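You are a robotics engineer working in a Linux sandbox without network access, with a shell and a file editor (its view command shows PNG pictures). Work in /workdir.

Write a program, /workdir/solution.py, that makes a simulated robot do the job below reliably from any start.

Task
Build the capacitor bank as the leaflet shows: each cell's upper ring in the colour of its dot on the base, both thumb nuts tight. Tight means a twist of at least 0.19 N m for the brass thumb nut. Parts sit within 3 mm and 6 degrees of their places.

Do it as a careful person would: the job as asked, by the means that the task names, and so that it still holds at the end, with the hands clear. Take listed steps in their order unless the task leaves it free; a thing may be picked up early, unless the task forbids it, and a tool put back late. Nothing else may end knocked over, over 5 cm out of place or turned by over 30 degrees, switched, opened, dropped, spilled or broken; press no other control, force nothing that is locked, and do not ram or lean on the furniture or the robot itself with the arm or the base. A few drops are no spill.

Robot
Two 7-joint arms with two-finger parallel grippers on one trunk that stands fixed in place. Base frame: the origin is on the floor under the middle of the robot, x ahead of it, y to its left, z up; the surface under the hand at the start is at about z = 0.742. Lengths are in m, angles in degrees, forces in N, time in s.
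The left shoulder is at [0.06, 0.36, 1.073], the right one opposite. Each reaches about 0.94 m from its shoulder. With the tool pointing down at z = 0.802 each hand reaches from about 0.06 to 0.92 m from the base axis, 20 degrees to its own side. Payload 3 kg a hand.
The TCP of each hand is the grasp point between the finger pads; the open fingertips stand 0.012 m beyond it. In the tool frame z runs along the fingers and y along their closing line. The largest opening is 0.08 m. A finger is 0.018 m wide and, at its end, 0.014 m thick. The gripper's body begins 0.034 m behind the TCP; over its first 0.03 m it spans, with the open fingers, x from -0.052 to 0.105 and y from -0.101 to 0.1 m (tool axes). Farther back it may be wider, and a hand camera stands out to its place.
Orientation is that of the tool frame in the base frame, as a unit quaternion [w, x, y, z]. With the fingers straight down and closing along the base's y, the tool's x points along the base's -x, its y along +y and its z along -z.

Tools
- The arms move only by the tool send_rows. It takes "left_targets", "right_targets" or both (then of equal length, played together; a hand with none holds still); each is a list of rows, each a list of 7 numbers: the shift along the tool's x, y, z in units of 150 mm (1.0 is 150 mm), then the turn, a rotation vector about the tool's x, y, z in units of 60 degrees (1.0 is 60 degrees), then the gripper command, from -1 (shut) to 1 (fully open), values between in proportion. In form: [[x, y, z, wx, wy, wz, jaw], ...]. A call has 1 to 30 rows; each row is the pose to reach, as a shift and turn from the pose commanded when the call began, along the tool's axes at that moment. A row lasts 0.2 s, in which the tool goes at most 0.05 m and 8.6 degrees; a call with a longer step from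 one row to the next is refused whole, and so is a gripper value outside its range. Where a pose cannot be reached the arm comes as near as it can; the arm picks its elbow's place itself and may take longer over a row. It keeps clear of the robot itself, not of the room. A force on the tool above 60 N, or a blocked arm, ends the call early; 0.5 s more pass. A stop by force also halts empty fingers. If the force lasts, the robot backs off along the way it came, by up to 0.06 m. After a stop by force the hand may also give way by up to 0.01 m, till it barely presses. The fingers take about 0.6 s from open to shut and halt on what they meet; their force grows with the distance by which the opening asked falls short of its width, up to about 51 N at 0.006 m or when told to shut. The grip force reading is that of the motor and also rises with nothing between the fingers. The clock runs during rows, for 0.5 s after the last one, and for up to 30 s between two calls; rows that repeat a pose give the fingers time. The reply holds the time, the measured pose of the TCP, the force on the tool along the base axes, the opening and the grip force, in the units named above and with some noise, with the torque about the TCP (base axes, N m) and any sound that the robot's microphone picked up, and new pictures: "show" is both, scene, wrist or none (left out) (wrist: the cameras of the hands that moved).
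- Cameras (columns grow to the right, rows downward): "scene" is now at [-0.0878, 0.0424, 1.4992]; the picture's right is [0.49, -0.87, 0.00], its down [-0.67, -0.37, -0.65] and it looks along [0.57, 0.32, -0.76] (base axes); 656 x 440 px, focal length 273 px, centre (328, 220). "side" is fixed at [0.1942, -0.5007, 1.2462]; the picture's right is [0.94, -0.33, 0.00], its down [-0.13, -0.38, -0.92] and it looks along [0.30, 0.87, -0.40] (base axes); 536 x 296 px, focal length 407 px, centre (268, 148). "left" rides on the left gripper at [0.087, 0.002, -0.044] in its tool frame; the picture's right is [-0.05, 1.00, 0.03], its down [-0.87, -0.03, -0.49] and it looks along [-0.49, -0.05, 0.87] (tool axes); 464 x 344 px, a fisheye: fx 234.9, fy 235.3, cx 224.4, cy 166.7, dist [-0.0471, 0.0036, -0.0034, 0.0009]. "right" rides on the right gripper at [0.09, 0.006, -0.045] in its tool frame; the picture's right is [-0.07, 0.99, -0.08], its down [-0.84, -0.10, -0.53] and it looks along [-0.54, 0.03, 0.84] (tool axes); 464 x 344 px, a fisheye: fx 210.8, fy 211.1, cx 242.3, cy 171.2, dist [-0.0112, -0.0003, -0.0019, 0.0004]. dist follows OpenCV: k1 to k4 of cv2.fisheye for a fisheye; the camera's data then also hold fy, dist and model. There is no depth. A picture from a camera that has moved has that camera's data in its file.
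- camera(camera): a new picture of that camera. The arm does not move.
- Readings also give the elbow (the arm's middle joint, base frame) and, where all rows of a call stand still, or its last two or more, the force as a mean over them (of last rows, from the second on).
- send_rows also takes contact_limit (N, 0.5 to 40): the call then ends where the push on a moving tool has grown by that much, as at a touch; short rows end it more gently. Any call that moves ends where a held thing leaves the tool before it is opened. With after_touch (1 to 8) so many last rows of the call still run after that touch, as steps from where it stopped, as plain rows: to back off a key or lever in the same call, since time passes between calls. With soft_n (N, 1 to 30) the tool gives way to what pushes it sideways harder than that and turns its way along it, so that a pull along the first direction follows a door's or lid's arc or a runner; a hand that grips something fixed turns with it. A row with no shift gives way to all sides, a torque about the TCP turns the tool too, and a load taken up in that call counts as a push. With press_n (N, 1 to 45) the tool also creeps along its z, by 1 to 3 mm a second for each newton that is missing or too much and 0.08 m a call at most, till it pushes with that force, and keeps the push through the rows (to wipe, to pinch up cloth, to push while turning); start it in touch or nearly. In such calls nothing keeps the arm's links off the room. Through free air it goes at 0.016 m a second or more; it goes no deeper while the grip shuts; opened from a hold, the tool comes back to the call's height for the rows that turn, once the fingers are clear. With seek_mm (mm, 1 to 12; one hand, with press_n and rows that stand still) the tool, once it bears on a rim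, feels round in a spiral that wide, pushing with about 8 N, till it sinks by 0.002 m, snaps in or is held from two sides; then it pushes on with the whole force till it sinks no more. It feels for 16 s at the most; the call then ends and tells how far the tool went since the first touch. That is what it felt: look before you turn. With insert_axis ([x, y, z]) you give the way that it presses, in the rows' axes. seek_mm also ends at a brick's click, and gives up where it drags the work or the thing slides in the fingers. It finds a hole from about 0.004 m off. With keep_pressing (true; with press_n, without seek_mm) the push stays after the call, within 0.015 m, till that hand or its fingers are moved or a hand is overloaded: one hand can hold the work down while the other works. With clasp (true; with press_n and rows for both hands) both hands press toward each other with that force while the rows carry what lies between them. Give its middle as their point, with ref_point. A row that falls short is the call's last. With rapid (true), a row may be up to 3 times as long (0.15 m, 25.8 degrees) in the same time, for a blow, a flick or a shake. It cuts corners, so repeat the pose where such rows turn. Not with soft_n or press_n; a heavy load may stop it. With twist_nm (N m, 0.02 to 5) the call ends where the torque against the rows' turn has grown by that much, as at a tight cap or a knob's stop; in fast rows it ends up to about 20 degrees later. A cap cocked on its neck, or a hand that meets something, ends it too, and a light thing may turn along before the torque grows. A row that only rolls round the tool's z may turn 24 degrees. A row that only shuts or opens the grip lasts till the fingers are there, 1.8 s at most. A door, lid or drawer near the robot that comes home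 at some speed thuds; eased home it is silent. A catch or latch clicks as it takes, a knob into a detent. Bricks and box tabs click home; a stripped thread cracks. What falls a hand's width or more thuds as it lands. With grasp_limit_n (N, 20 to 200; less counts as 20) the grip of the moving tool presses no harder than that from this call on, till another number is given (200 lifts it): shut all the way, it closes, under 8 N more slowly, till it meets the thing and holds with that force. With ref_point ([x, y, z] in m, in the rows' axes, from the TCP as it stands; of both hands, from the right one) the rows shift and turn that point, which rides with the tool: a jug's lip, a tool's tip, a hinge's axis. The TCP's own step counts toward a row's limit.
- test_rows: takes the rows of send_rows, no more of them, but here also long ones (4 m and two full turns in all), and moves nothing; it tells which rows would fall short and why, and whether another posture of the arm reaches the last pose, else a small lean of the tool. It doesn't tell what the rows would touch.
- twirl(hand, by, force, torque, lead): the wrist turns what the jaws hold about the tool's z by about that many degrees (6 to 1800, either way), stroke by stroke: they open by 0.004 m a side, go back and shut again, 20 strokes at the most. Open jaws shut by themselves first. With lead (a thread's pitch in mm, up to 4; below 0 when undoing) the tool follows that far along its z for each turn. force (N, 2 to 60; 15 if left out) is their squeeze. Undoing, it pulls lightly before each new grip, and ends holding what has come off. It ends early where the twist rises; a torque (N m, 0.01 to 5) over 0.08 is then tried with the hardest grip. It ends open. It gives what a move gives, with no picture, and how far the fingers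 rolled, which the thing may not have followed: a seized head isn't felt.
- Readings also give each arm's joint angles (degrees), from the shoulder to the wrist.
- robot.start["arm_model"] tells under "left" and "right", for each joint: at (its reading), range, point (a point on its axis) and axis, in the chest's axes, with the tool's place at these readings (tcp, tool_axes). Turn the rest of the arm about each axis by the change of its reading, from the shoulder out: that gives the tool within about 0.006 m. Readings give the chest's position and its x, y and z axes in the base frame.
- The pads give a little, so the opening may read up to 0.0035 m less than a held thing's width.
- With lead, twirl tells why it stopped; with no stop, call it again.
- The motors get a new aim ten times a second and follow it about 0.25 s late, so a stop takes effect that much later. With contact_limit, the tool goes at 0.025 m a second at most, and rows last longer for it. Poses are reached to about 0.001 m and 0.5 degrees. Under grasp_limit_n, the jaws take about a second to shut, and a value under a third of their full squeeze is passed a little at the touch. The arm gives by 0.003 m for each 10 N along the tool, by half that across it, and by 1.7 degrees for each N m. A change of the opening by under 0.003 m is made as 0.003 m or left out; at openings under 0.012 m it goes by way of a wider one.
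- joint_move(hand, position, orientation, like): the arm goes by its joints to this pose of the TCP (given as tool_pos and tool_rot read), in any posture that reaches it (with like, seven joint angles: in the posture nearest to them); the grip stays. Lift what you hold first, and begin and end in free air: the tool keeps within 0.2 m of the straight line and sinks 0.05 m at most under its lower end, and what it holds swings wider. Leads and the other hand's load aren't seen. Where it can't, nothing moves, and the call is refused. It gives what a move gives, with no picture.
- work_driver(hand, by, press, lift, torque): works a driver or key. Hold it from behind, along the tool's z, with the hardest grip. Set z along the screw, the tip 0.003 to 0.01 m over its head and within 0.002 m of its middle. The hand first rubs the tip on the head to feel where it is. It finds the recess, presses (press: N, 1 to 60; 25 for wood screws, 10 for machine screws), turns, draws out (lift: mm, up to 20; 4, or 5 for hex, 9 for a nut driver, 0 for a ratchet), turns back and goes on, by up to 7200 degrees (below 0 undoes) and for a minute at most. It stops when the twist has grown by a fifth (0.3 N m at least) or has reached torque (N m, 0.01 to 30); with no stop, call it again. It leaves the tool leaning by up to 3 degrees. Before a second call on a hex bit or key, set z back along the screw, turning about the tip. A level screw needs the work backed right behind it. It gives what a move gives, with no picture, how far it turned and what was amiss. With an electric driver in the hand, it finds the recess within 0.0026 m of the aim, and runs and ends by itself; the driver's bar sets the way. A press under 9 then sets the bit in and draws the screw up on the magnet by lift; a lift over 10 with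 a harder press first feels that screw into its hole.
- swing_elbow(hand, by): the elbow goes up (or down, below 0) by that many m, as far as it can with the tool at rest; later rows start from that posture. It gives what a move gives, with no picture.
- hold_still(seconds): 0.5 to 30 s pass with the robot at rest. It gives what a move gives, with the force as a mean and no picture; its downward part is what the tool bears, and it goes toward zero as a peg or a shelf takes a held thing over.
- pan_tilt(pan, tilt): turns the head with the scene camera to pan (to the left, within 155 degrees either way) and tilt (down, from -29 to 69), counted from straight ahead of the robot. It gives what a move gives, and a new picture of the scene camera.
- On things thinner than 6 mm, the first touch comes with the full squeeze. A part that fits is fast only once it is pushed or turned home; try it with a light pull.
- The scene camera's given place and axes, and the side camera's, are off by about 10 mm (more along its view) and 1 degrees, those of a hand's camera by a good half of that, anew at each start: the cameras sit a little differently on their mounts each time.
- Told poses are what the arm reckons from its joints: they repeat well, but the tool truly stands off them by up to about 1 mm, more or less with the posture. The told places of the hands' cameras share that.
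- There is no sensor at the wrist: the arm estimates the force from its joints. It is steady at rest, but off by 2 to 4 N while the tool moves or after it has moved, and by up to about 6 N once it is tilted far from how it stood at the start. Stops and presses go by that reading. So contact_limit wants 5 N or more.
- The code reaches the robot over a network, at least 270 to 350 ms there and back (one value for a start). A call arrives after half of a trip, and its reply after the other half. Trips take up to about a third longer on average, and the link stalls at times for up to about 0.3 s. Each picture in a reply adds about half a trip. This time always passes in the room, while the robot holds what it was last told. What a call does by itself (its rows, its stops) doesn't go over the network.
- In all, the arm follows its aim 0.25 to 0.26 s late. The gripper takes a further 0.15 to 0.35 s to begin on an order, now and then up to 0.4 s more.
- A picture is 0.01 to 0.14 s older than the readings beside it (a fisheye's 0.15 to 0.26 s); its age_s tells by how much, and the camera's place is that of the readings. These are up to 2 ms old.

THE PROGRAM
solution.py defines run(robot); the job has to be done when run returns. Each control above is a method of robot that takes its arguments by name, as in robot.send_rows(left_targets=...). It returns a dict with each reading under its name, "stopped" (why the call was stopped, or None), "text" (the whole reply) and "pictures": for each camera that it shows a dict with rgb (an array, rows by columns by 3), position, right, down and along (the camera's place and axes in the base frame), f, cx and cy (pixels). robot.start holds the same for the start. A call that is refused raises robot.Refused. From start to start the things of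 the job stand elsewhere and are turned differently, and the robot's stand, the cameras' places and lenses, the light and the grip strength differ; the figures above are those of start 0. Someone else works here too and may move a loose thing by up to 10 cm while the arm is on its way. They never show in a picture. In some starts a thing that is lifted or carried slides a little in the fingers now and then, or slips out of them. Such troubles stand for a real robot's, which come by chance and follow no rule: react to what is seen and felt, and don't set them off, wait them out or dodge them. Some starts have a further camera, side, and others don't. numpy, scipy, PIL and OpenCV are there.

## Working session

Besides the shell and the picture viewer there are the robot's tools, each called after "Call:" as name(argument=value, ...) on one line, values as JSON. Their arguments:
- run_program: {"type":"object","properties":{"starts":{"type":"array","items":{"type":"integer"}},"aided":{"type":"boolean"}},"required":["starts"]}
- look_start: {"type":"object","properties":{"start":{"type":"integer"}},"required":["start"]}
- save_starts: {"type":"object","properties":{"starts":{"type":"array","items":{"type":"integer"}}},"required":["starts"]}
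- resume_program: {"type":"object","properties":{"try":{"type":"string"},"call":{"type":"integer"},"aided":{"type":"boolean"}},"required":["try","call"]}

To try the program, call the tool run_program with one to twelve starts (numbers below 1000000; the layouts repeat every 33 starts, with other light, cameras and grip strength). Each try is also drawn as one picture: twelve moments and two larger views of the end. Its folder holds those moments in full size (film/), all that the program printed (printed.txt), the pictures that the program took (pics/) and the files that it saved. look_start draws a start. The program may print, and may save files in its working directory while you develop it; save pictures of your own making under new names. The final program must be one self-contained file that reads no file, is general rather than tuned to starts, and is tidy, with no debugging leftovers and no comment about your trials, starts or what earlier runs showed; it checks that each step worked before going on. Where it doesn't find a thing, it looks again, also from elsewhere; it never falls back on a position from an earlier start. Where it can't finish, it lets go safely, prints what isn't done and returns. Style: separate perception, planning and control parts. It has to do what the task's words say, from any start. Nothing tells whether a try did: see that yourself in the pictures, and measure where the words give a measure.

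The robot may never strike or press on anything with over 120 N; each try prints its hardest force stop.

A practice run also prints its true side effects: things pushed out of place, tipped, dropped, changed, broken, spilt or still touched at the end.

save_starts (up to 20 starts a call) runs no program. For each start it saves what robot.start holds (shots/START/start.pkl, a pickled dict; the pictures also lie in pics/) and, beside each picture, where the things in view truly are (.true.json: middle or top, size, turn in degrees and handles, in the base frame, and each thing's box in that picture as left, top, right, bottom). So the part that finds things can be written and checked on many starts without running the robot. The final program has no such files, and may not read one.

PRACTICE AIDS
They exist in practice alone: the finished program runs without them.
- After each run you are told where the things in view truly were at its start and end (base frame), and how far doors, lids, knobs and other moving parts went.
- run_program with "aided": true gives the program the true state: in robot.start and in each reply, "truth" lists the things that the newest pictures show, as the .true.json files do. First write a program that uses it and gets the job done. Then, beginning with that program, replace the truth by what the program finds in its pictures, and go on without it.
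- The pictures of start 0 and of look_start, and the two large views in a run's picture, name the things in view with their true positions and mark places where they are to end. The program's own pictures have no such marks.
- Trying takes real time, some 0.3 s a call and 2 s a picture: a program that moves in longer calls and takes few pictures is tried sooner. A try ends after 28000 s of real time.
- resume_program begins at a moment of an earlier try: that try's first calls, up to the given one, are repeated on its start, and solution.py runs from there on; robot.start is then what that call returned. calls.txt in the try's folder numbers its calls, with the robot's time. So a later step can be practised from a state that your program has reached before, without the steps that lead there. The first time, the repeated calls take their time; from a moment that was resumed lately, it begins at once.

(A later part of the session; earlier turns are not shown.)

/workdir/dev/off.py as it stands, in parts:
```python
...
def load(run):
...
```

Call:
run_program(starts=[93,105,73,74,85,71,75,76,78,79,80,81], aided=true)

```text
start 93: the program ran to its end; ended at 992 s after 412 calls; force stops 0; side effects: none; picture: runs/024_start93/film.png
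truly, at the start (base frame, m): blue cell middle [0.884, 0.351, 0.766], turned -73.0 degrees; blue cell middle [0.62, 0.276, 0.792], turned 18.0 degrees; blue cell middle [0.685, 0.358, 0.792], turned -18.0 degrees; blue cell middle [0.517, 0.322, 0.766], turned 70.0 degrees; blue cell middle [0.666, 0.451, 0.766], turned -79.0 degrees; blue cell middle [0.769, 0.295, 0.792], turned 49.0 degrees; copper link middle [0.51, -0.225, 0.765], turned -111.0 degrees; copper link middle [0.571, -0.209, 0.765], turned 90.0 degrees; copper link middle [0.618, -0.197, 0.765], turned -68.0 degrees; copper link middle [0.674, -0.187, 0.765], turned -65.0 degrees; copper link middle [0.728, -0.174, 0.765], turned 84.0 degrees; cell frame middle [0.55, 0.055, 0.752], turned -97.0 degrees; clamp bar middle [0.486, 0.07, 0.752], turned -96.0 degrees; red terminal post middle [0.828, -0.24, 0.759], turned 20.0 degrees; black terminal post middle [0.72, -0.08, 0.759], turned -143.0 degrees; brass thumb nut middle [0.506, -0.304, 0.754], turned 3.0 degrees
truly, at the end (base frame, m): blue cell middle [0.884, 0.351, 0.766], turned -73.0 degrees; blue cell middle [0.686, 0.114, 0.804], turned -35.0 degrees; blue cell middle [0.669, 0.028, 0.804], turned -76.0 degrees; blue cell middle [0.661, -0.015, 0.804], turned 119.0 degrees; blue cell middle [0.678, 0.071, 0.804], turned -122.0 degrees; blue cell middle [0.653, -0.058, 0.804], turned -8.0 degrees; copper link middle [0.51, -0.225, 0.765], turned -111.0 degrees; copper link middle [0.571, -0.209, 0.765], turned 90.0 degrees; copper link middle [0.657, -0.036, 0.765], turned -101.0 degrees; copper link middle [0.69, 0.136, 0.765], turned -101.0 degrees; copper link middle [0.673, 0.05, 0.765], turned 79.0 degrees; cell frame middle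 [0.673, 0.05, 0.784], turned -101.0 degrees; clamp bar middle [0.486, 0.07, 0.752], turned -96.0 degrees; red terminal post middle [0.828, -0.24, 0.759], turned 20.0 degrees; black terminal post middle [0.72, -0.08, 0.759], turned -143.0 degrees; brass thumb nut middle [0.506, -0.304, 0.754], turned 3.0 degrees
not done: cell 1, upper link 1, upper link 2, red post, black post, clamp bar, left thumb nut, right thumb nut, tightening the left thumb nut, tightening the right thumb nut
cpu 346.5

start 105: the program ran to its end; ended at 1181 s after 504 calls; force stops 0; side effects: none; picture: runs/024_start105/film.png
truly, at the start (base frame, m): blue cell middle [0.476, 0.75, 0.762], turned -64.0 degrees; blue cell middle [0.534, 0.608, 0.788], turned -25.0 degrees; blue cell middle [0.592, 0.69, 0.788], turned 168.0 degrees; blue cell middle [0.44, 0.625, 0.762], turned 5.0 degrees; blue cell middle [0.59, 0.792, 0.762], turned 104.0 degrees; blue cell middle [0.675, 0.634, 0.788], turned 161.0 degrees; copper link middle [0.553, 0.082, 0.763], turned -81.0 degrees; copper link middle [0.6, 0.098, 0.763], turned 94.0 degrees; copper link middle [0.653, 0.108, 0.763], turned -81.0 degrees; copper link middle [0.698, 0.126, 0.763], turned 80.0 degrees; copper link middle [0.741, 0.141, 0.763], turned -98.0 degrees; cell frame middle [0.536, 0.384, 0.75], turned -71.0 degrees; clamp bar middle [0.462, 0.275, 0.749], turned -80.0 degrees; red terminal post middle [0.855, 0.015, 0.756], turned -59.0 degrees; black terminal post middle [0.633, -0.005, 0.756], turned -162.0 degrees; brass thumb nut middle [0.54, 0.001, 0.752], turned -145.0 degrees
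truly, at the end (base frame, m): blue cell middle [0.637, 0.423, 0.799], turned 79.0 degrees; blue cell middle [0.624, 0.462, 0.799], turned -66.0 degrees; blue cell middle [0.652, 0.384, 0.799], turned -164.0 degrees; blue cell middle [0.665, 0.345, 0.799], turned -170.0 degrees; blue cell middle [0.61, 0.502, 0.799], turned -66.0 degrees; blue cell middle [0.679, 0.305, 0.799], turned -42.0 degrees; copper link middle [0.644, 0.403, 0.762], turned -70.0 degrees; copper link middle [0.672, 0.325, 0.762], turned 109.0 degrees; copper link middle [0.616, 0.483, 0.762], turned 110.0 degrees; copper link middle [0.659, 0.364, 0.836], turned 108.0 degrees; copper link middle [0.631, 0.442, 0.836], turned -72.0 degrees; cell frame middle [0.644, 0.404, 0.78], turned -71.0 degrees; clamp bar middle [0.462, 0.275, 0.749], turned -80.0 degrees; red terminal post middle [0.752, 0.308, 0.753], turned 82.0 degrees; black terminal post middle [0.678, 0.305, 0.844], turned -23.0 degrees; brass thumb nut middle [0.54, 0.001, 0.752], turned -145.0 degrees
not done: red post, clamp bar, left thumb nut, right thumb nut, tightening the left thumb nut, tightening the right thumb nut
cpu 382.6

start 73: the program ran to its end; ended at 1318 s after 584 calls; force stops 0; side effects: none; picture: runs/024_start73/film.png
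truly, at the start (base frame, m): blue cell middle [0.861, 0.201, 0.763], turned 125.0 degrees; blue cell middle [0.719, 0.089, 0.787], turned -90.0 degrees; blue cell middle [0.812, 0.102, 0.787], turned 21.0 degrees; blue cell middle [0.781, -0.166, 0.763], turned 34.0 degrees; blue cell middle [0.925, 0.156, 0.763], turned 157.0 degrees; blue cell middle [0.828, 0.01, 0.787], turned 67.0 degrees; copper link middle [0.441, -0.262, 0.764], turned -103.0 degrees; copper link middle [0.481, -0.286, 0.764], turned 60.0 degrees; copper link middle [0.531, -0.308, 0.764], turned -108.0 degrees; copper link middle [0.586, -0.323, 0.764], turned 59.0 degrees; copper link middle [0.632, -0.344, 0.764], turned 80.0 degrees; cell frame middle [0.605, -0.071, 0.751], turned -120.0 degrees; clamp bar middle [0.557, -0.002, 0.751], turned -114.0 degrees; red terminal post middle [0.584, -0.513, 0.757], turned -58.0 degrees; black terminal post middle [0.627, -0.48, 0.757], turned 109.0 degrees; brass thumb nut middle [0.441, -0.118, 0.753], turned -29.0 degrees
truly, at the end (base frame, m): blue cell middle [0.699, -0.118, 0.797], turned 112.0 degrees; blue cell middle [0.719, -0.084, 0.797], turned -50.0 degrees; blue cell middle [0.679, -0.152, 0.797], turned -38.0 degrees; blue cell middle [0.66, -0.186, 0.797], turned 113.0 degrees; blue cell middle [0.739, -0.05, 0.797], turned -160.0 degrees; blue cell middle [0.64, -0.22, 0.797], turned 7.0 degrees; copper link middle [0.709, -0.102, 0.832], turned 60.0 degrees; copper link middle [0.67, -0.169, 0.832], turned 59.0 degrees; copper link middle [0.65, -0.203, 0.763], turned 60.0 degrees; copper link middle [0.729, -0.067, 0.763], turned 60.0 degrees; copper link middle [0.689, -0.135, 0.763], turned 60.0 degrees; cell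 frame middle [0.689, -0.135, 0.779], turned -120.0 degrees; clamp bar middle [0.605, -0.082, 0.751], turned -117.0 degrees; red terminal post middle [0.738, -0.05, 0.84], turned 3.0 degrees; black terminal post middle [0.641, -0.22, 0.84], turned -17.0 degrees; brass thumb nut middle [0.441, -0.118, 0.753], turned -29.0 degrees
not done: clamp bar, left thumb nut, right thumb nut, tightening the left thumb nut, tightening the right thumb nut
cpu 371.2

start 74: the program ran to its end; ended at 2743 s after 1224 calls; force stops 0; side effects: none; picture: runs/024_start74/film.png
truly, at the start (base frame, m): blue cell middle [0.533, 0.769, 0.763], turned -32.0 degrees; blue cell middle [0.351, 0.609, 0.788], turned -82.0 degrees; blue cell middle [0.417, 0.679, 0.788], turned 16.0 degrees; blue cell middle [0.329, 0.773, 0.763], turned 65.0 degrees; blue cell middle [0.422, 0.774, 0.763], turned 96.0 degrees; blue cell middle [0.489, 0.615, 0.788], turned -174.0 degrees; copper link middle [0.307, 0.13, 0.763], turned -99.0 degrees; copper link middle [0.365, 0.145, 0.763], turned -73.0 degrees; copper link middle [0.415, 0.15, 0.763], turned -80.0 degrees; copper link middle [0.47, 0.162, 0.763], turned 118.0 degrees; copper link middle [0.525, 0.174, 0.763], turned -53.0 degrees; cell frame middle [0.378, 0.356, 0.751], turned -83.0 degrees; clamp bar middle [0.279, 0.367, 0.751], turned -94.0 degrees; red terminal post middle [0.643, 0.094, 0.757], turned -58.0 degrees; black terminal post middle [0.624, 0.017, 0.757], turned -68.0 degrees; brass thumb nut middle [0.486, 0.046, 0.753], turned 165.0 degrees
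truly, at the end (base frame, m): blue cell middle [0.453, 0.505, 0.798], turned -55.0 degrees; blue cell middle [0.464, 0.305, 0.799], turned -73.0 degrees; blue cell middle [0.459, 0.385, 0.798], turned 76.0 degrees; blue cell middle [0.462, 0.345, 0.798], turned 34.0 degrees; blue cell middle [0.457, 0.425, 0.798], turned 166.0 degrees; blue cell middle [0.455, 0.465, 0.798], turned -122.0 degrees; copper link middle [0.46, 0.365, 0.834], turned -86.0 degrees; copper link middle [0.454, 0.485, 0.763], turned -87.0 degrees; copper link middle [0.462, 0.325, 0.763], turned -87.0 degrees; copper link middle [0.458, 0.405, 0.763], turned -88.0 degrees; copper link middle [0.456, 0.446, 0.834], turned 93.0 degrees; cell frame middle [0.458, 0.405, 0.78], turned 93.0 degrees; clamp bar middle [0.457, 0.405, 0.84], turned -87.0 degrees; red terminal post middle [0.452, 0.505, 0.841], turned -49.0 degrees; black terminal post middle [0.463, 0.305, 0.842], turned 89.0 degrees; brass thumb nut middle [0.465, 0.269, 0.851], turned -6.0 degrees
the bank is built
cpu 615.5

start 85: the program ran to its end; ended at 2072 s after 908 calls; force stops 0; side effects: none; picture: runs/024_start85/film.png
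truly, at the start (base frame, m): blue cell middle [0.476, 0.582, 0.749], turned -167.0 degrees; blue cell middle [0.38, 0.379, 0.776], turned 90.0 degrees; blue cell middle [0.442, 0.467, 0.776], turned -27.0 degrees; blue cell middle [0.697, 0.455, 0.749], turned 29.0 degrees; blue cell middle [0.405, 0.549, 0.749], turned 98.0 degrees; blue cell middle [0.531, 0.409, 0.776], turned 0.0 degrees; copper link middle [0.34, -0.108, 0.746], turned 107.0 degrees; copper link middle [0.386, -0.096, 0.746], turned -56.0 degrees; copper link middle [0.436, -0.084, 0.746], turned -82.0 degrees; copper link middle [0.486, -0.075, 0.746], turned 91.0 degrees; copper link middle [0.536, -0.061, 0.746], turned 69.0 degrees; cell frame middle [0.403, 0.147, 0.735], turned 100.0 degrees; clamp bar middle [0.326, 0.142, 0.734], turned -74.0 degrees; red terminal post middle [0.4, -0.23, 0.742], turned 8.0 degrees; black terminal post middle [0.649, -0.217, 0.742], turned -29.0 degrees; brass thumb nut middle [0.482, -0.199, 0.737], turned -98.0 degrees
truly, at the end (base frame, m): blue cell middle [0.487, 0.195, 0.788], turned 142.0 degrees; blue cell middle [0.507, 0.062, 0.788], turned -66.0 degrees; blue cell middle [0.48, 0.239, 0.788], turned -81.0 degrees; blue cell middle [0.5, 0.106, 0.788], turned 30.0 degrees; blue cell middle [0.473, 0.283, 0.788], turned 0.0 degrees; blue cell middle [0.493, 0.151, 0.788], turned -34.0 degrees; copper link middle [0.484, 0.216, 0.827], turned 99.0 degrees; copper link middle [0.503, 0.084, 0.748], turned 99.0 degrees; copper link middle [0.49, 0.173, 0.748], turned -81.0 degrees; copper link middle [0.497, 0.129, 0.827], turned 98.0 degrees; copper link middle [0.476, 0.262, 0.748], turned 99.0 degrees; cell frame middle [0.49, 0.173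, 0.767], turned 99.0 degrees; clamp bar middle [0.489, 0.173, 0.835], turned -81.0 degrees; red terminal post middle [0.473, 0.284, 0.836], turned 137.0 degrees; black terminal post middle [0.506, 0.062, 0.836], turned 72.0 degrees; brass thumb nut middle [0.512, 0.023, 0.846], turned 153.0 degrees
the bank is built
cpu 685.5

start 71: the program ran to its end; ended at 2238 s after 1025 calls; force stops 1, the hardest at 152 N; side effects: none; picture: runs/024_start71/film.png
truly, at the start (base frame, m): blue cell middle [0.647, 0.252, 0.762], turned -166.0 degrees; blue cell middle [0.499, 0.375, 0.787], turned -95.0 degrees; blue cell middle [0.581, 0.429, 0.787], turned -170.0 degrees; blue cell middle [0.737, 0.347, 0.762], turned 117.0 degrees; blue cell middle [0.626, 0.535, 0.762], turned 138.0 degrees; blue cell middle [0.637, 0.349, 0.787], turned 10.0 degrees; copper link middle [0.372, -0.098, 0.762], turned -67.0 degrees; copper link middle [0.423, -0.109, 0.762], turned -80.0 degrees; copper link middle [0.479, -0.107, 0.762], turned -98.0 degrees; copper link middle [0.529, -0.108, 0.762], turned 77.0 degrees; copper link middle [0.575, -0.118, 0.762], turned 65.0 degrees; cell frame middle [0.424, 0.148, 0.749], turned -96.0 degrees; clamp bar middle [0.344, 0.122, 0.749], turned -99.0 degrees; red terminal post middle [0.303, -0.11, 0.756], turned -162.0 degrees; black terminal post middle [0.474, -0.266, 0.756], turned 77.0 degrees; brass thumb nut middle [0.395, -0.252, 0.751], turned -158.0 degrees
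truly, at the end (base frame, m): blue cell middle [0.547, 0.226, 0.798], turned -31.0 degrees; blue cell middle [0.562, 0.022, 0.798], turned 39.0 degrees; blue cell middle [0.549, 0.186, 0.798], turned -174.0 degrees; blue cell middle [0.559, 0.063, 0.798], turned 23.0 degrees; blue cell middle [0.552, 0.145, 0.798], turned -92.0 degrees; blue cell middle [0.556, 0.104, 0.798], turned -97.0 degrees; copper link middle [0.56, 0.043, 0.762], turned -86.0 degrees; copper link middle [0.558, 0.084, 0.834], turned -87.0 degrees; copper link middle [0.554, 0.124, 0.762], turned -85.0 degrees; copper link middle [0.548, 0.206, 0.762], turned 94.0 degrees; copper link middle [0.55, 0.165, 0.834], turned 94.0 degrees; cell frame middle [0.554, 0.124, 0.779], turned -86.0 degrees; clamp bar middle [0.553, 0.124, 0.841], turned 94.0 degrees; red terminal post middle [0.546, 0.227, 0.842], turned -144.0 degrees; black terminal post middle [0.562, 0.022, 0.842], turned 116.0 degrees; brass thumb nut middle [0.544, 0.263, 0.851], turned 151.0 degrees
the bank is built
cpu 426.0

start 75: the program ran to its end; ended at 1281 s after 553 calls; force stops 0; side effects: bank bar was dropped, not set down; picture: runs/024_start75/film.png
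truly, at the start (base frame, m): blue cell middle [0.62, 0.714, 0.752], turned 28.0 degrees; blue cell middle [0.529, 0.543, 0.778], turned -128.0 degrees; blue cell middle [0.602, 0.617, 0.778], turned -23.0 degrees; blue cell middle [0.506, 0.68, 0.752], turned -79.0 degrees; blue cell middle [0.761, 0.665, 0.752], turned 86.0 degrees; blue cell middle [0.678, 0.546, 0.778], turned 113.0 degrees; copper link middle [0.568, 0.074, 0.751], turned 87.0 degrees; copper link middle [0.626, 0.071, 0.751], turned -80.0 degrees; copper link middle [0.681, 0.06, 0.751], turned -116.0 degrees; copper link middle [0.727, 0.049, 0.751], turned 68.0 degrees; copper link middle [0.785, 0.041, 0.751], turned -86.0 degrees; cell frame middle [0.578, 0.329, 0.738], turned 101.0 degrees; clamp bar middle [0.498, 0.305, 0.738], turned -86.0 degrees; red terminal post middle [0.834, -0.031, 0.745], turned -71.0 degrees; black terminal post middle [0.632, 0.141, 0.745], turned -59.0 degrees; brass thumb nut middle [0.538, -0.068, 0.741], turned -28.0 degrees
truly, at the end (base frame, m): blue cell middle [0.645, 0.426, 0.79], turned -46.0 degrees; blue cell middle [0.653, 0.385, 0.79], turned -172.0 degrees; blue cell middle [0.669, 0.299, 0.79], turned -65.0 degrees; blue cell middle [0.661, 0.341, 0.79], turned 22.0 degrees; blue cell middle [0.677, 0.256, 0.79], turned 49.0 degrees; blue cell middle [0.685, 0.213, 0.79], turned -127.0 degrees; copper link middle [0.673, 0.277, 0.828], turned 100.0 degrees; copper link middle [0.657, 0.363, 0.828], turned -80.0 degrees; copper link middle [0.665, 0.32, 0.751], turned 101.0 degrees; copper link middle [0.649, 0.405, 0.751], turned 100.0 degrees; copper link middle [0.68, 0.234, 0.751], turned -79.0 degrees; cell frame middle [0.665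, 0.32, 0.769], turned 100.0 degrees; clamp bar middle [0.588, 0.306, 0.738], turned -80.0 degrees; red terminal post middle [0.646, 0.426, 0.836], turned 99.0 degrees; black terminal post middle [0.684, 0.214, 0.836], turned -110.0 degrees; brass thumb nut middle [0.538, -0.068, 0.741], turned -28.0 degrees
not done: clamp bar, left thumb nut, right thumb nut, tightening the left thumb nut, tightening the right thumb nut
cpu 345.2

start 76: the program ran to its end; ended at 1547 s after 643 calls; force stops 0; side effects: none; picture: runs/024_start76/film.png
truly, at the start (base frame, m): blue cell middle [0.781, 0.321, 0.755], turned -150.0 degrees; blue cell middle [0.624, 0.442, 0.781], turned 2.0 degrees; blue cell middle [0.707, 0.5, 0.781], turned 136.0 degrees; blue cell middle [0.508, 0.416, 0.755], turned 160.0 degrees; blue cell middle [0.506, 0.54, 0.755], turned 100.0 degrees; blue cell middle [0.767, 0.418, 0.781], turned 139.0 degrees; copper link middle [0.569, -0.039, 0.754], turned -94.0 degrees; copper link middle [0.623, -0.036, 0.754], turned -104.0 degrees; copper link middle [0.671, -0.034, 0.754], turned -102.0 degrees; copper link middle [0.728, -0.033, 0.754], turned -105.0 degrees; copper link middle [0.771, -0.026, 0.754], turned -111.0 degrees; cell frame middle [0.611, 0.188, 0.742], turned -81.0 degrees; clamp bar middle [0.532, 0.202, 0.742], turned -76.0 degrees; red terminal post middle [0.772, 0.192, 0.749], turned 64.0 degrees; black terminal post middle [0.767, -0.142, 0.749], turned 177.0 degrees; brass thumb nut middle [0.638, -0.12, 0.744], turned 135.0 degrees
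truly, at the end (base frame, m): blue cell middle [0.701, 0.304, 0.793], turned -147.0 degrees; blue cell middle [0.704, 0.262, 0.793], turned -16.0 degrees; blue cell middle [0.708, 0.176, 0.793], turned 118.0 degrees; blue cell middle [0.706, 0.219, 0.793], turned 164.0 degrees; blue cell middle [0.711, 0.133, 0.793], turned 157.0 degrees; blue cell middle [0.713, 0.091, 0.793], turned -90.0 degrees; copper link middle [0.707, 0.198, 0.755], turned -87.0 degrees; copper link middle [0.712, 0.112, 0.755], turned -87.0 degrees; copper link middle [0.702, 0.282, 0.755], turned 93.0 degrees; copper link middle [0.71, 0.155, 0.83], turned 94.0 degrees; copper link middle [0.705, 0.241, 0.83], turned 94.0 degrees; cell frame middle [0.707, 0.197, 0.773], turned -87.0 degrees; clamp bar middle [0.708, 0.197, 0.837], turned 94.0 degrees; red terminal post middle [0.701, 0.304, 0.838], turned -97.0 degrees; black terminal post middle [0.713, 0.091, 0.838], turned 116.0 degrees; brass thumb nut middle [0.698, 0.341, 0.853], turned 113.0 degrees
not done: right thumb nut, tightening the left thumb nut, tightening the right thumb nut
cpu 332.5

start 78: the program ran to its end; ended at 2580 s after 1207 calls; force stops 0; side effects: bank post red was dropped, not set down; picture: runs/024_start78/film.png
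truly, at the start (base frame, m): blue cell middle [0.812, 0.265, 0.761], turned -63.0 degrees; blue cell middle [0.526, 0.304, 0.788], turned -160.0 degrees; blue cell middle [0.606, 0.371, 0.788], turned -110.0 degrees; blue cell middle [0.714, 0.064, 0.761], turned 152.0 degrees; blue cell middle [0.801, 0.34, 0.761], turned -99.0 degrees; blue cell middle [0.674, 0.292, 0.788], turned 35.0 degrees; copper link middle [0.415, -0.212, 0.761], turned 72.0 degrees; copper link middle [0.467, -0.22, 0.761], turned 53.0 degrees; copper link middle [0.514, -0.226, 0.761], turned 72.0 degrees; copper link middle [0.572, -0.232, 0.761], turned -126.0 degrees; copper link middle [0.621, -0.241, 0.761], turned -126.0 degrees; cell frame middle [0.516, 0.016, 0.748], turned -100.0 degrees; clamp bar middle [0.439, 0.039, 0.748], turned -96.0 degrees; red terminal post middle [0.535, -0.325, 0.755], turned 136.0 degrees; black terminal post middle [0.685, -0.074, 0.755], turned -112.0 degrees; brass thumb nut middle [0.696, -0.149, 0.75], turned 106.0 degrees
truly, at the end (base frame, m): blue cell middle [0.623, 0.057, 0.799], turned 133.0 degrees; blue cell middle [0.63, 0.101, 0.799], turned 4.0 degrees; blue cell middle [0.615, 0.014, 0.799], turned -32.0 degrees; blue cell middle [0.636, 0.144, 0.799], turned 134.0 degrees; blue cell middle [0.61, -0.029, 0.799], turned 172.0 degrees; blue cell middle [0.603, -0.072, 0.799], turned 158.0 degrees; copper link middle [0.606, -0.05, 0.761], turned 81.0 degrees; copper link middle [0.627, 0.079, 0.838], turned 82.0 degrees; copper link middle [0.613, -0.007, 0.838], turned 82.0 degrees; copper link middle [0.619, 0.036, 0.761], turned -99.0 degrees; copper link middle [0.632, 0.122, 0.761], turned -99.0 degrees; cell frame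 middle [0.619, 0.036, 0.779], turned -99.0 degrees; clamp bar middle [0.439, 0.039, 0.748], turned -96.0 degrees; red terminal post middle [0.597, -0.242, 0.765], turned 99.0 degrees; black terminal post middle [0.603, -0.072, 0.846], turned 110.0 degrees; brass thumb nut middle [0.696, -0.149, 0.75], turned 106.0 degrees
not done: red post, clamp bar, left thumb nut, right thumb nut, tightening the left thumb nut, tightening the right thumb nut
cpu 649.5

start 79: the program ran to its end; ended at 1839 s after 818 calls; force stops 0; side effects: none; picture: runs/024_start79/film.png
truly, at the start (base frame, m): blue cell middle [0.946, 0.377, 0.752], turned -51.0 degrees; blue cell middle [0.575, 0.312, 0.777], turned 37.0 degrees; blue cell middle [0.656, 0.37, 0.777], turned -142.0 degrees; blue cell middle [0.749, 0.009, 0.752], turned 133.0 degrees; blue cell middle [0.653, 0.491, 0.752], turned 177.0 degrees; blue cell middle [0.717, 0.291, 0.777], turned 165.0 degrees; copper link middle [0.439, -0.128, 0.752], turned 71.0 degrees; copper link middle [0.485, -0.128, 0.752], turned 82.0 degrees; copper link middle [0.535, -0.139, 0.752], turned -115.0 degrees; copper link middle [0.579, -0.141, 0.752], turned -93.0 degrees; copper link middle [0.628, -0.152, 0.752], turned 94.0 degrees; cell frame middle [0.564, 0.105, 0.739], turned -97.0 degrees; clamp bar middle [0.473, 0.139, 0.739], turned -99.0 degrees; red terminal post middle [0.692, -0.141, 0.746], turned -80.0 degrees; black terminal post middle [0.795, -0.234, 0.746], turned -92.0 degrees; brass thumb nut middle [0.439, -0.201, 0.741], turned 163.0 degrees
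truly, at the end (base frame, m): 
not done: black post, clamp bar, left thumb nut, right thumb nut, tightening the left thumb nut, tightening the right thumb nut
cpu 508.2

start 80: the program ran to its end; ended at 1434 s after 614 calls; force stops 0; side effects: none; picture: runs/024_start80/film.png
truly, at the start (base frame, m): blue cell middle [0.643, 0.458, 0.746], turned 103.0 degrees; blue cell middle [0.458, 0.313, 0.771], turned 155.0 degrees; blue cell middle [0.539, 0.363, 0.771], turned 152.0 degrees; blue cell middle [0.474, 0.465, 0.746], turned -25.0 degrees; blue cell middle [0.801, 0.457, 0.746], turned 157.0 degrees; blue cell middle [0.591, 0.284, 0.771], turned 58.0 degrees; copper link middle [0.479, -0.192, 0.747], turned -78.0 degrees; copper link middle [0.53, -0.187, 0.747], turned 97.0 degrees; copper link middle [0.575, -0.191, 0.747], turned -89.0 degrees; copper link middle [0.63, -0.181, 0.747], turned 109.0 degrees; copper link middle [0.674, -0.183, 0.747], turned 121.0 degrees; cell frame middle [0.508, 0.104, 0.734], turned -93.0 degrees; clamp bar middle [0.426, 0.06, 0.734], turned -85.0 degrees; red terminal post middle [0.695, -0.083, 0.74], turned 159.0 degrees; black terminal post middle [0.459, -0.314, 0.74], turned 119.0 degrees; brass thumb nut middle [0.586, -0.29, 0.736], turned 8.0 degrees
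truly, at the end (base frame, m): blue cell middle [0.621, 0.02, 0.781], turned 158.0 degrees; blue cell middle [0.625, -0.02, 0.781], turned -65.0 degrees; blue cell middle [0.611, 0.139, 0.781], turned -140.0 degrees; blue cell middle [0.547, 0.239, 0.757], turned -82.0 degrees; blue cell middle [0.614, 0.099, 0.781], turned -62.0 degrees; blue cell middle [0.618, 0.059, 0.781], turned 132.0 degrees; copper link middle [0.623, 0.0, 0.746], turned -85.0 degrees; copper link middle [0.615, 0.08, 0.746], turned 95.0 degrees; copper link middle [0.608, 0.159, 0.746], turned -85.0 degrees; copper link middle [0.628, -0.184, 0.747], turned 108.0 degrees; copper link middle [0.672, -0.187, 0.747], turned 120.0 degrees; cell frame middle [0.616, 0.08, 0.763], turned -85.0 degrees; clamp bar middle [0.426, 0.06, 0.734], turned -85.0 degrees; red terminal post middle [0.695, -0.083, 0.74], turned 159.0 degrees; black terminal post middle [0.459, -0.314, 0.74], turned 119.0 degrees; brass thumb nut middle [0.586, -0.29, 0.736], turned 8.0 degrees
not done: cell 1, upper link 1, upper link 2, red post, black post, clamp bar, left thumb nut, right thumb nut, tightening the left thumb nut, tightening the right thumb nut
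cpu 563.3

start 81: the program ran to its end; ended at 1878 s after 889 calls; force stops 0; side effects: none; picture: runs/024_start81/film.png
truly, at the start (base frame, m): blue cell middle [0.338, 0.363, 0.762], turned 160.0 degrees; blue cell middle [0.435, 0.327, 0.79], turned 37.0 degrees; blue cell middle [0.521, 0.394, 0.79], turned 88.0 degrees; blue cell middle [0.699, 0.437, 0.762], turned 28.0 degrees; blue cell middle [0.318, 0.282, 0.762], turned 92.0 degrees; blue cell middle [0.59, 0.31, 0.79], turned 51.0 degrees; copper link middle [0.362, -0.174, 0.76], turned 109.0 degrees; copper link middle [0.407, -0.178, 0.76], turned -73.0 degrees; copper link middle [0.457, -0.175, 0.76], turned -99.0 degrees; copper link middle [0.509, -0.169, 0.76], turned -72.0 degrees; copper link middle [0.558, -0.163, 0.76], turned -90.0 degrees; cell frame middle [0.419, 0.089, 0.748], turned -90.0 degrees; clamp bar middle [0.349, 0.072, 0.747], turned -90.0 degrees; red terminal post middle [0.499, -0.268, 0.755], turned 131.0 degrees; black terminal post middle [0.538, -0.337, 0.755], turned 49.0 degrees; brass thumb nut middle [0.621, -0.169, 0.75], turned 108.0 degrees
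truly, at the end (base frame, m): blue cell middle [0.523, 0.196, 0.801], turned -166.0 degrees; blue cell middle [0.524, 0.06, 0.801], turned 27.0 degrees; blue cell middle [0.525, -0.032, 0.801], turned -144.0 degrees; blue cell middle [0.524, 0.014, 0.801], turned -36.0 degrees; blue cell middle [0.524, 0.105, 0.801], turned 171.0 degrees; blue cell middle [0.522, 0.15, 0.801], turned -111.0 degrees; copper link middle [0.523, 0.127, 0.841], turned 91.0 degrees; copper link middle [0.524, 0.037, 0.841], turned -91.0 degrees; copper link middle [0.524, 0.082, 0.761], turned -89.0 degrees; copper link middle [0.524, -0.009, 0.761], turned -89.0 degrees; copper link middle [0.522, 0.173, 0.761], turned -90.0 degrees; cell frame middle [0.524, 0.082, 0.78], turned -89.0 degrees; clamp bar middle [0.522, 0.082, 0.849], turned -89.0 degrees; red terminal post middle [0.523, 0.196, 0.85], turned -33.0 degrees; black terminal post middle [0.524, -0.031, 0.85], turned 109.0 degrees; brass thumb nut middle [0.522, 0.235, 0.86], turned 166.0 degrees
the bank is built
cpu 415.9
```

```bash
cd /workdir; grep -v '~' runs/024_start71/out.txt | grep -B3 -A6 -E 'DROP|force|trouble' | cut -c1-190 | head -90
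```

```text
left hand: cell to cell 4
   [257] t=614 cost 0.4 at [637.63 348.97 786.98] tilt 0/0 grip [  0.     0.   -19.55]
   [264] grip 34.3 34.2 14.0
   [267] DROP cell at [577.7 147.5 942.2]
   [268] KEY heard: thud
trouble: the left arm stopped on its way: the held thing left the tool
left hand: cell to cell 4
   [282] t=685 cost 6.1 at [645.68 141.97 762.47] tilt 27/65 grip [  6.34   0.   -28.37]
   [289] grip 32.7 34.2 14.0
   [298] sink [-0.   0.2 -0.1] False miss [0.7 0.2 0.2]
   [306] cell 4 [ 0.4 -0.   0. ] [-0.3  0.2  0. ]
left hand: cell to cell 2
--
left hand: link to upper link 1
   [418] t=1083 cost 2.1 at [ 575.72 -117.56  761.27] tilt 20/20 grip [ 0.    0.   11.72]
   [425] grip 18.4 19.3 14.0
   [428] DROP link at [554.  154.1 900.5]
trouble: the left arm stopped on its way: the held thing left the tool
left hand: link to a free spot
   [443] t=1131 cost 4.4 at [624.48 179.76 748.3 ] tilt 15/15 grip [ 0.    0.   11.29]
   [450] grip 65.6 66.2 14.0
right hand: link to upper link 1
   [457] t=1175 cost 0.6 at [395.21  24.13 748.3 ] tilt 0/0 grip [0.   0.   9.37]
   [465] grip 18.6 19.3 14.0
--
right hand: black post to black post
   [482] t=1224 cost 0.0 at [ 474.21 -265.41  756.12] tilt 0/0 grip [0.   0.   8.09]
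   [489] grip 8.6 9.6 14.0
   [494] DROP black post at [560.5  21.5 889.3]
trouble: the right hand did not get down: the held thing left the tool
   [515] black post [ 1. -0.  0.] [ 0.9  0.5 -0. ]
left hand: red post to red post
   [515] t=1288 cost 0.4 at [ 303.71 -110.38  756.12] tilt 0/0 grip [0.   0.   8.09]
   [523] grip 8.9 9.6 14.0
   [532] sink [ 0.6 -0.4 -0.5] False miss [ 1.2 -0.3  0.3]
   [540] red post [ 0.9 -0.   0. ] [-0.3  0.8 -0. ]
--
   [540] t=1339 cost 0.6 at [344.83 122.44 749.28] tilt 0/0 grip [0.   0.   9.59]
   [548] grip 26.5 27.4 14.0
   [558] sink [ 0.1 -0.9  8.9] False miss [1.  9.1 0.2]
   [559] send_rows STOP stopped in row 11 (right hand): the force on the tool passed its limit at 152 N (the readings are from after the stop)
   [559] KEY stops so far: 1, the hardest at 152 N
   [560] sink [2.3 0.1 1.5] True miss [5.2 8.8 2.3]
   [565] sink [-0.2 -0.1 16.5] True miss [ 0.2 16.9  0.3]
   [570] sink [-0.2  0.2 16.6] True miss [ 1.2 17.2  0.4]
   [575] sink [-0.9  2.1 14.4] True miss [ 3.4 15.4  0.5]
   [580] sink [-0.2 -0.1 16.9] True miss [ 1.2 17.2  0.3]
   [585] sink [ 0.2 -0.3 16.5] True miss [ 0.8 16.7  0.3]
   [590] sink [-0.2 -0.3 16.7] True miss [ 3.  16.9  0.4]
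   [595] sink [ 0.1  1.3 12.3] False miss [ 4.  15.   1.1]
trouble: the clamp bar does not go in
   [597] t=1434 cost 2.6 at [552.02 128.72 853.47] tilt 0/3 grip [-3.94 -0.51  7.78]
   [607] sink [ 0.8  0.7 17.3] True miss [ 1.3 17.3  0.3]
   [612] sink [ 0.9  1.  17. ] True miss [ 1.5 17.1  0.3]
   [617] sink [ 0.6  0.7 17. ] True miss [ 2.1 17.1  0.2]
   [622] sink [ 1.  -1.  15.4] True miss [ 2.7 15.5  0.3]
   [627] sink [ 0.7  0.8 17. ] True miss [ 0.7 17.1  0.5]
--
right hand: nut to right thumb nut
   [652] t=1528 cost 0.0 at [ 687.5  -255.01  751.72] tilt 0/0 grip [ 0.    0.   10.53]
   [660] grip 24.3 25.4 14.0
   [663] DROP nut at [ 669.3 -198.2  902.2]
trouble: the right arm stopped on its way: the held thing left the tool
left hand: nut to left thumb nut
   [679] t=1580 cost 0.4 at [ 394.94 -251.92  751.72] tilt 0/0 grip [ 0.    0.   10.53]
   [688] grip 24.0 25.4 14.0
   [697] sink [ 0.3 -0.1  1.3] True miss [0.8 1.4 0.3]
   [705] left thumb nut [0.3 2.6 1.3] [-0.1  0.3  2.3]
right hand: nut to a free spot
```

```bash
cd /workdir; for s in 93 105 73 74 85 75 76 78 79 80 81; do echo "== $s"; grep -E 'DROP|trouble|giving|left out' runs/024_start$s/out.txt | cut -c1-110 | uniq -c; done
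```

```text
== 93
      1    [168] DROP frame at [550.2  54.7 812.1]
      1 trouble: the frame has slipped
      1    [274] DROP cell at [561.3  91.9 865.9]
      1 trouble: the cell has slipped
      2 trouble: no cell can be brought into its place
      1 giving up: no cell can be brought into its place
== 105
      1    [268] DROP cell at [542.6 249.2 819.6]
      1 trouble: the cell has slipped
      1    [464] DROP red post at [781.9 186.1 883.8]
      1 trouble: the left arm stopped on its way: the held thing left the tool
      2 trouble: no red post can be brought into its place
      1 giving up: no red post can be brought into its place
== 73
      1    [144] DROP link at [ 480.8 -287.   883.7]
      1 trouble: the link has slipped
      1    [466] DROP black post at [ 644.3 -256.8  900.5]
      1 trouble: the right arm stopped on its way: the held thing left the tool
      1    [544] DROP bar at [ 649.5 -108.8  897.6]
      1 trouble: the right arm stopped on its way: the held thing left the tool
      2 trouble: no bar can be brought into its place
      1 giving up: no bar can be brought into its place
== 74
      1 trouble: the lower link 1 does not sit right
      2 trouble: the lower link 1 does not go in
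      1    [279] DROP link at [566.5  71.6 890.3]
      1 trouble: the link has slipped
      1    [327] DROP frame at [377.4 356.3 862.8]
      1 trouble: the frame has slipped
      1    [610] DROP red post at [637.   91.9 911.7]
      1 trouble: the left arm stopped on its way: the held thing left the tool
      1 left out a view: the left arm stopped on its way: None
      1 trouble: the red post has moved a little
      1    [884] DROP nut at [675.5 119.1 878. ]
      1 trouble: the nut has slipped
== 85
      1    [111] DROP link at [536.  -61.5 821.2]
      1 trouble: the link has slipped
      1 trouble: the cell is not where it was
      1    [498] DROP black post at [ 621.7 -118.3  910.5]
      1 trouble: the left arm stopped on its way: the held thing left the tool
      1 trouble: the right arm stopped on its way: stopped (right hand): the held thing left the tool; the commanded p
      1    [625] DROP nut at [ 565.2 -231.3  871. ]
      1 trouble: the nut has slipped
== 75
      1    [270] DROP cell at [574.4 282.3 847.1]
      1 trouble: the left hand did not get down: the held thing left the tool
      1    [461] DROP red post at [834.2 -31.7 814.5]
      1 trouble: the red post has slipped
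      1    [513] DROP bar at [589.8 291.2 893.3]
      1 trouble: the left arm stopped on its way: the held thing left the tool
      2 trouble: no bar can be brought into its place
      1 giving up: no bar can be brought into its place
== 76
      1    [208] DROP cell at [ 550.6 -136.3  899.2]
      1 trouble: the cell has slipped
      1    [435] DROP link at [735.5 -44.9 900.5]
      1 trouble: the right arm stopped on its way: the held thing left the tool
      1    [533] DROP bar at [533.1 201.  808.8]
      1 trouble: the bar has slipped
      1 trouble: the nut is not where it was
      2 trouble: no nut can be brought into its place
      1 giving up: no nut can be brought into its place
== 78
      1    [259] DROP cell at [684.7  71.9 931.4]
      1 trouble: the right arm stopped on its way: the held thing left the tool
      1    [418] DROP link at [ 514.5 -226.9  845. ]
      1 trouble: the link has slipped
      1    [469] DROP red post at [ 596.1 -253.1  918.1]
      1 trouble: the right arm stopped on its way: the held thing left the tool
      2 trouble: the fingers did not get round the red post
      3 trouble: the red post is not where it was
      1 trouble: the red post has moved a little
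      1 giving up: no red post is to be found
== 79
      1 trouble: the fingers did not get round the link
      1    [250] DROP cell at [923.1 360.6 899.8]
      1 trouble: the cell has slipped
      1    [430] DROP link at [ 535.4 -138.2  865.1]
      1 trouble: the link has slipped
      1    [503] DROP black post at [ 795.2 -234.2  804.1]
      2 trouble: the black post has slipped
      1 giving up: no black post is to be found
== 80
      1    [240] DROP cell at [549.1 248.1 860.3]
      1 trouble: the left arm stopped on its way: the held thing left the tool
      1 giving up: no cell is to be found
== 81
      1    [179] DROP frame at [525.6  81.  905.9]
      1 trouble: the right hand did not get down: the held thing left the tool
      1    [288] DROP cell at [407.6  52.3 910.1]
      1 trouble: the cell has slipped
      1    [433] DROP link at [ 408.3 -178.2  872.1]
      1 trouble: the link has slipped
      1    [484] DROP red post at [ 558.8 -152.3  924.8]
      1 trouble: the right arm stopped on its way: the held thing left the tool
```

```bash
cd /workdir; export OMP_NUM_THREADS=1 OPENBLAS_NUM_THREADS=1; python3 dev/calls.py 024_start71 549 566; grep -E '\[(55[0-9]|560)\]' runs/024_start71/out.txt | cut -c1-170; python3 - <<'E'
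import pickle,numpy as np
np.set_printoptions(precision=2,suppress=True,linewidth=200)
L=pickle.load(open('/workdir/runs/024_start71/log.pkl','rb'))
n,k,r=L[559]; print(np.array(k['right_targets'])[:,:3]*150,{a:b for a,b in k.items() if 'targets' not in a}); print(r['text'][:900])
for i in (558,560):
    for t in L[i][2]['truth']:
        if 'post' in t['name'] or 'bar' in t['name'] or 'frame' in t['name']: print(i,{a:b for a,b in t.items() if 'box' not in a})
E
python3 dev/show.py 024_start71 raw 556 558 560 565
```

```text
549 send_ r [11] t1365 p[343.4 121.9 898.5] yaw81 z[0.2 -0.] F[1.5 1.9 -1.2] w26.5 
551 joint r [] t1367 p[452.8 116. 899.4] yaw95 z[-0.1 0.1] F[-0.5 2.1 -0.5] w26.5 
553 joint r [] t1370 p[552.9 124.9 898.7] yaw95 z[-0.1 0.1] F[-0.4 1.7 -1.] w26.5 
554 send_ r [5, 10] t1372 p[552.2 125.1 874.5] yaw95 z[-0.1 0.1] F[0.6 1.3 0.] w26.5 
556 send_ r [3, 10] t1374 p[552.5 125.1 870.7] yaw95 z[-0.1 0.1] F[0.4 1. -0.8] w26.5 
557 send_ r [10, 10] t1377 p[552.1 124.9 860.] yaw95 z[-0.1 0.1] F[0.4 1.2 -1.5] w26.5 
559 send_ r [11, 10] t1381 p[554.6 125.6 853.1] yaw94 z[-0.2 0.2] F[4.6 2.8 1.8] w27.3 stopped in row 11 (right hand): the force on the t
561 send_ r [4, 20] t1384 p[553.2 125.4 873.] yaw95 z[-0.1 0.1] F[1.5 1.7 -0.4] w27.3 
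563 send_ r [3, 10] t1386 p[552.3 120.4 869.1] yaw96 z[0.4 -2.1] F[-0.3 2.2 -0.7] w27.3 
564 send_ r [10, 10] t1388 p[552.3 121. 865.9] yaw96 z[0.4 -1.9] F[0. 2.7 -1.2] w27.3 stopped in row 9 (right hand): the force on the to
566 send_ r [2, 20] t1390 p[552.5 120.4 872.3] yaw96 z[0.4 -2.1] F[0. 0.9 -2.2] w27.3 
      [550] ~kept bar d [-0.4  0.1  0. ] r [0.2 0.  0. ] sup 0.89 0.00
      [550] ~held bar d [-0.   0.5 -0. ] r [-0.1 -0.2 -0. ] sup 0.89 0.00
      [552] ~kept bar d [-0.1 -0.   0. ] r [-0.1  0.   0. ] sup 0.86 0.00
      [552] ~held bar d [ 0.   0.1 -0. ] r [-0.   0.1 -0. ] sup 0.86 0.00
      [552] ~base base d [-0.4  0.1  0. ] r [0.  0.  0.2] sup 0.79 0.00
      [555] ~kept bar d [-0.  0.  0.] r [0. 0. 0.] sup 0.90 0.00
      [555] ~held bar d [-0.  0. -0.] r [-0. -0. -0.] sup 0.90 0.00
      [558] ~kept bar d [ 0. -0. -0.] r [-0.   0.  -0.1] sup 0.89 0.00
      [558] ~held bar d [ 0. -0.  0.] r [-0.   0.   0.1] sup 0.89 0.00
   [558] sink [ 0.1 -0.9  8.9] False miss [1.  9.1 0.2]
   [559] send_rows STOP stopped in row 11 (right hand): the force on the tool passed its limit at 152 N (the readings are from after the stop)
   [559] KEY stops so far: 1, the hardest at 152 N
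      [560] ~kept bar d [-0.3 -0.1  0. ] r [-0.3  0.  -0.2] sup 0.43 0.00
      [560] ~held bar d [-4.7 -0.1 -2. ] r [ 0.  -1.9  0.6] sup 0.76 0.00
   [560] sink [2.3 0.1 1.5] True miss [5.2 8.8 2.3]
[[-0.    0.    0.  ]
 [-0.    0.    1.4 ]
 [-0.01  0.    2.8 ]
 [-0.01  0.01  4.2 ]
 [-0.01  0.01  5.6 ]
 [-0.02  0.01  6.99]
 [-0.02  0.01  8.39]
 [-0.03  0.02  9.79]
 [-0.03  0.02 11.19]
 [-0.03  0.02 12.59]
 [-0.03  0.02 12.59]] {'contact_limit': 10}
clock: 1380.9
left_tool_pos: [0.3698, 0.2829, 1.3732]
left_tool_rot: [0.0, -0.545, 0.839, -0.001]
left_force: [-1.3, 0.7, -0.2]
left_moment: [0.02, -0.2, 0.01]
left_grip_width: 0.0799
left_grip_force: 0.1
left_joint angles: [13.4, -33.8, 0.3, 105.5, 0.3, 108.2, 79.7]
left_elbow: [-0.045, 0.3841, 1.3811]
right_tool_pos: [0.5546, 0.1256, 0.8531]
right_tool_rot: [0.0, 0.734, -0.679, -0.002]
right_force: [4.6, 2.8, 1.8]
right_moment: [-0.37, -0.02, -0.04]
right_grip_width: 0.0273
right_grip_force: 42.8
right_joint angles: [43.3, 40.3, 1.4, 92.6, -0.9, 47.1, -49.6]
right_elbow: [0.253, -0.175, 1.261]
right joints allow a turn about the tool's z of: [190.0, -180.0]
chest position: [-0.0003, 0.0001, 1.0729]
chest axes: [[1.0, 0.0, 0.0001], [0.0, 1.0, -0.0001], [-0.0001, 0.0001, 1.0]]
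head pan, tilt: [6.0, 52.3]
stops so far: 1, the hardest at 152 N
stopped in row 11 (right hand): the force on t
558 {'name': 'cell frame', 'centre': [0.552, 0.124, 0.779], 'size': [0.302, 0.049, 0.009], 'yaw': -85.0, 'tilt': 0, 'foot_top_z': [0.774, 0.783]}
558 {'name': 'clamp bar', 'centre': [0.552, 0.125, 0.85], 'size': [0.302, 0.027, 0.008], 'yaw': -85.0, 'tilt': 0, 'foot_top_z': [0.846, 0.854]}
558 {'name': 'red terminal post', 'centre': [0.544, 0.227, 0.842], 'size': [0.02, 0.02, 0.022], 'yaw': -139.0, 'tilt': 0, 'foot_top_z': [0.831, 0.853]}
558 {'name': 'black terminal post', 'centre': [0.561, 0.021, 0.842], 'size': [0.02, 0.02, 0.022], 'yaw': 102.0, 'tilt': 0, 'foot_top_z': [0.831, 0.853]}
560 {'name': 'cell frame', 'centre': [0.555, 0.125, 0.779], 'size': [0.302, 0.049, 0.009], 'yaw': -86.0, 'tilt': 0, 'foot_top_z': [0.774, 0.783]}
560 {'name': 'clamp bar', 'centre': [0.555, 0.125, 0.846], 'size': [0.302, 0.027, 0.008], 'yaw': -86.0, 'tilt': 15, 'foot_top_z': [0.834, 0.858]}
560 {'name': 'red terminal post', 'centre': [0.547, 0.227, 0.842], 'size': [0.02, 0.02, 0.022], 'yaw': -143.0, 'tilt': 0, 'foot_top_z': [0.831, 0.853]}
560 {'name': 'black terminal post', 'centre': [0.56, 0.022, 0.844], 'size': [0.02, 0.02, 0.022], 'yaw': 116.0, 'tilt': 15, 'foot_top_z': [0.83, 0.858]}
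```

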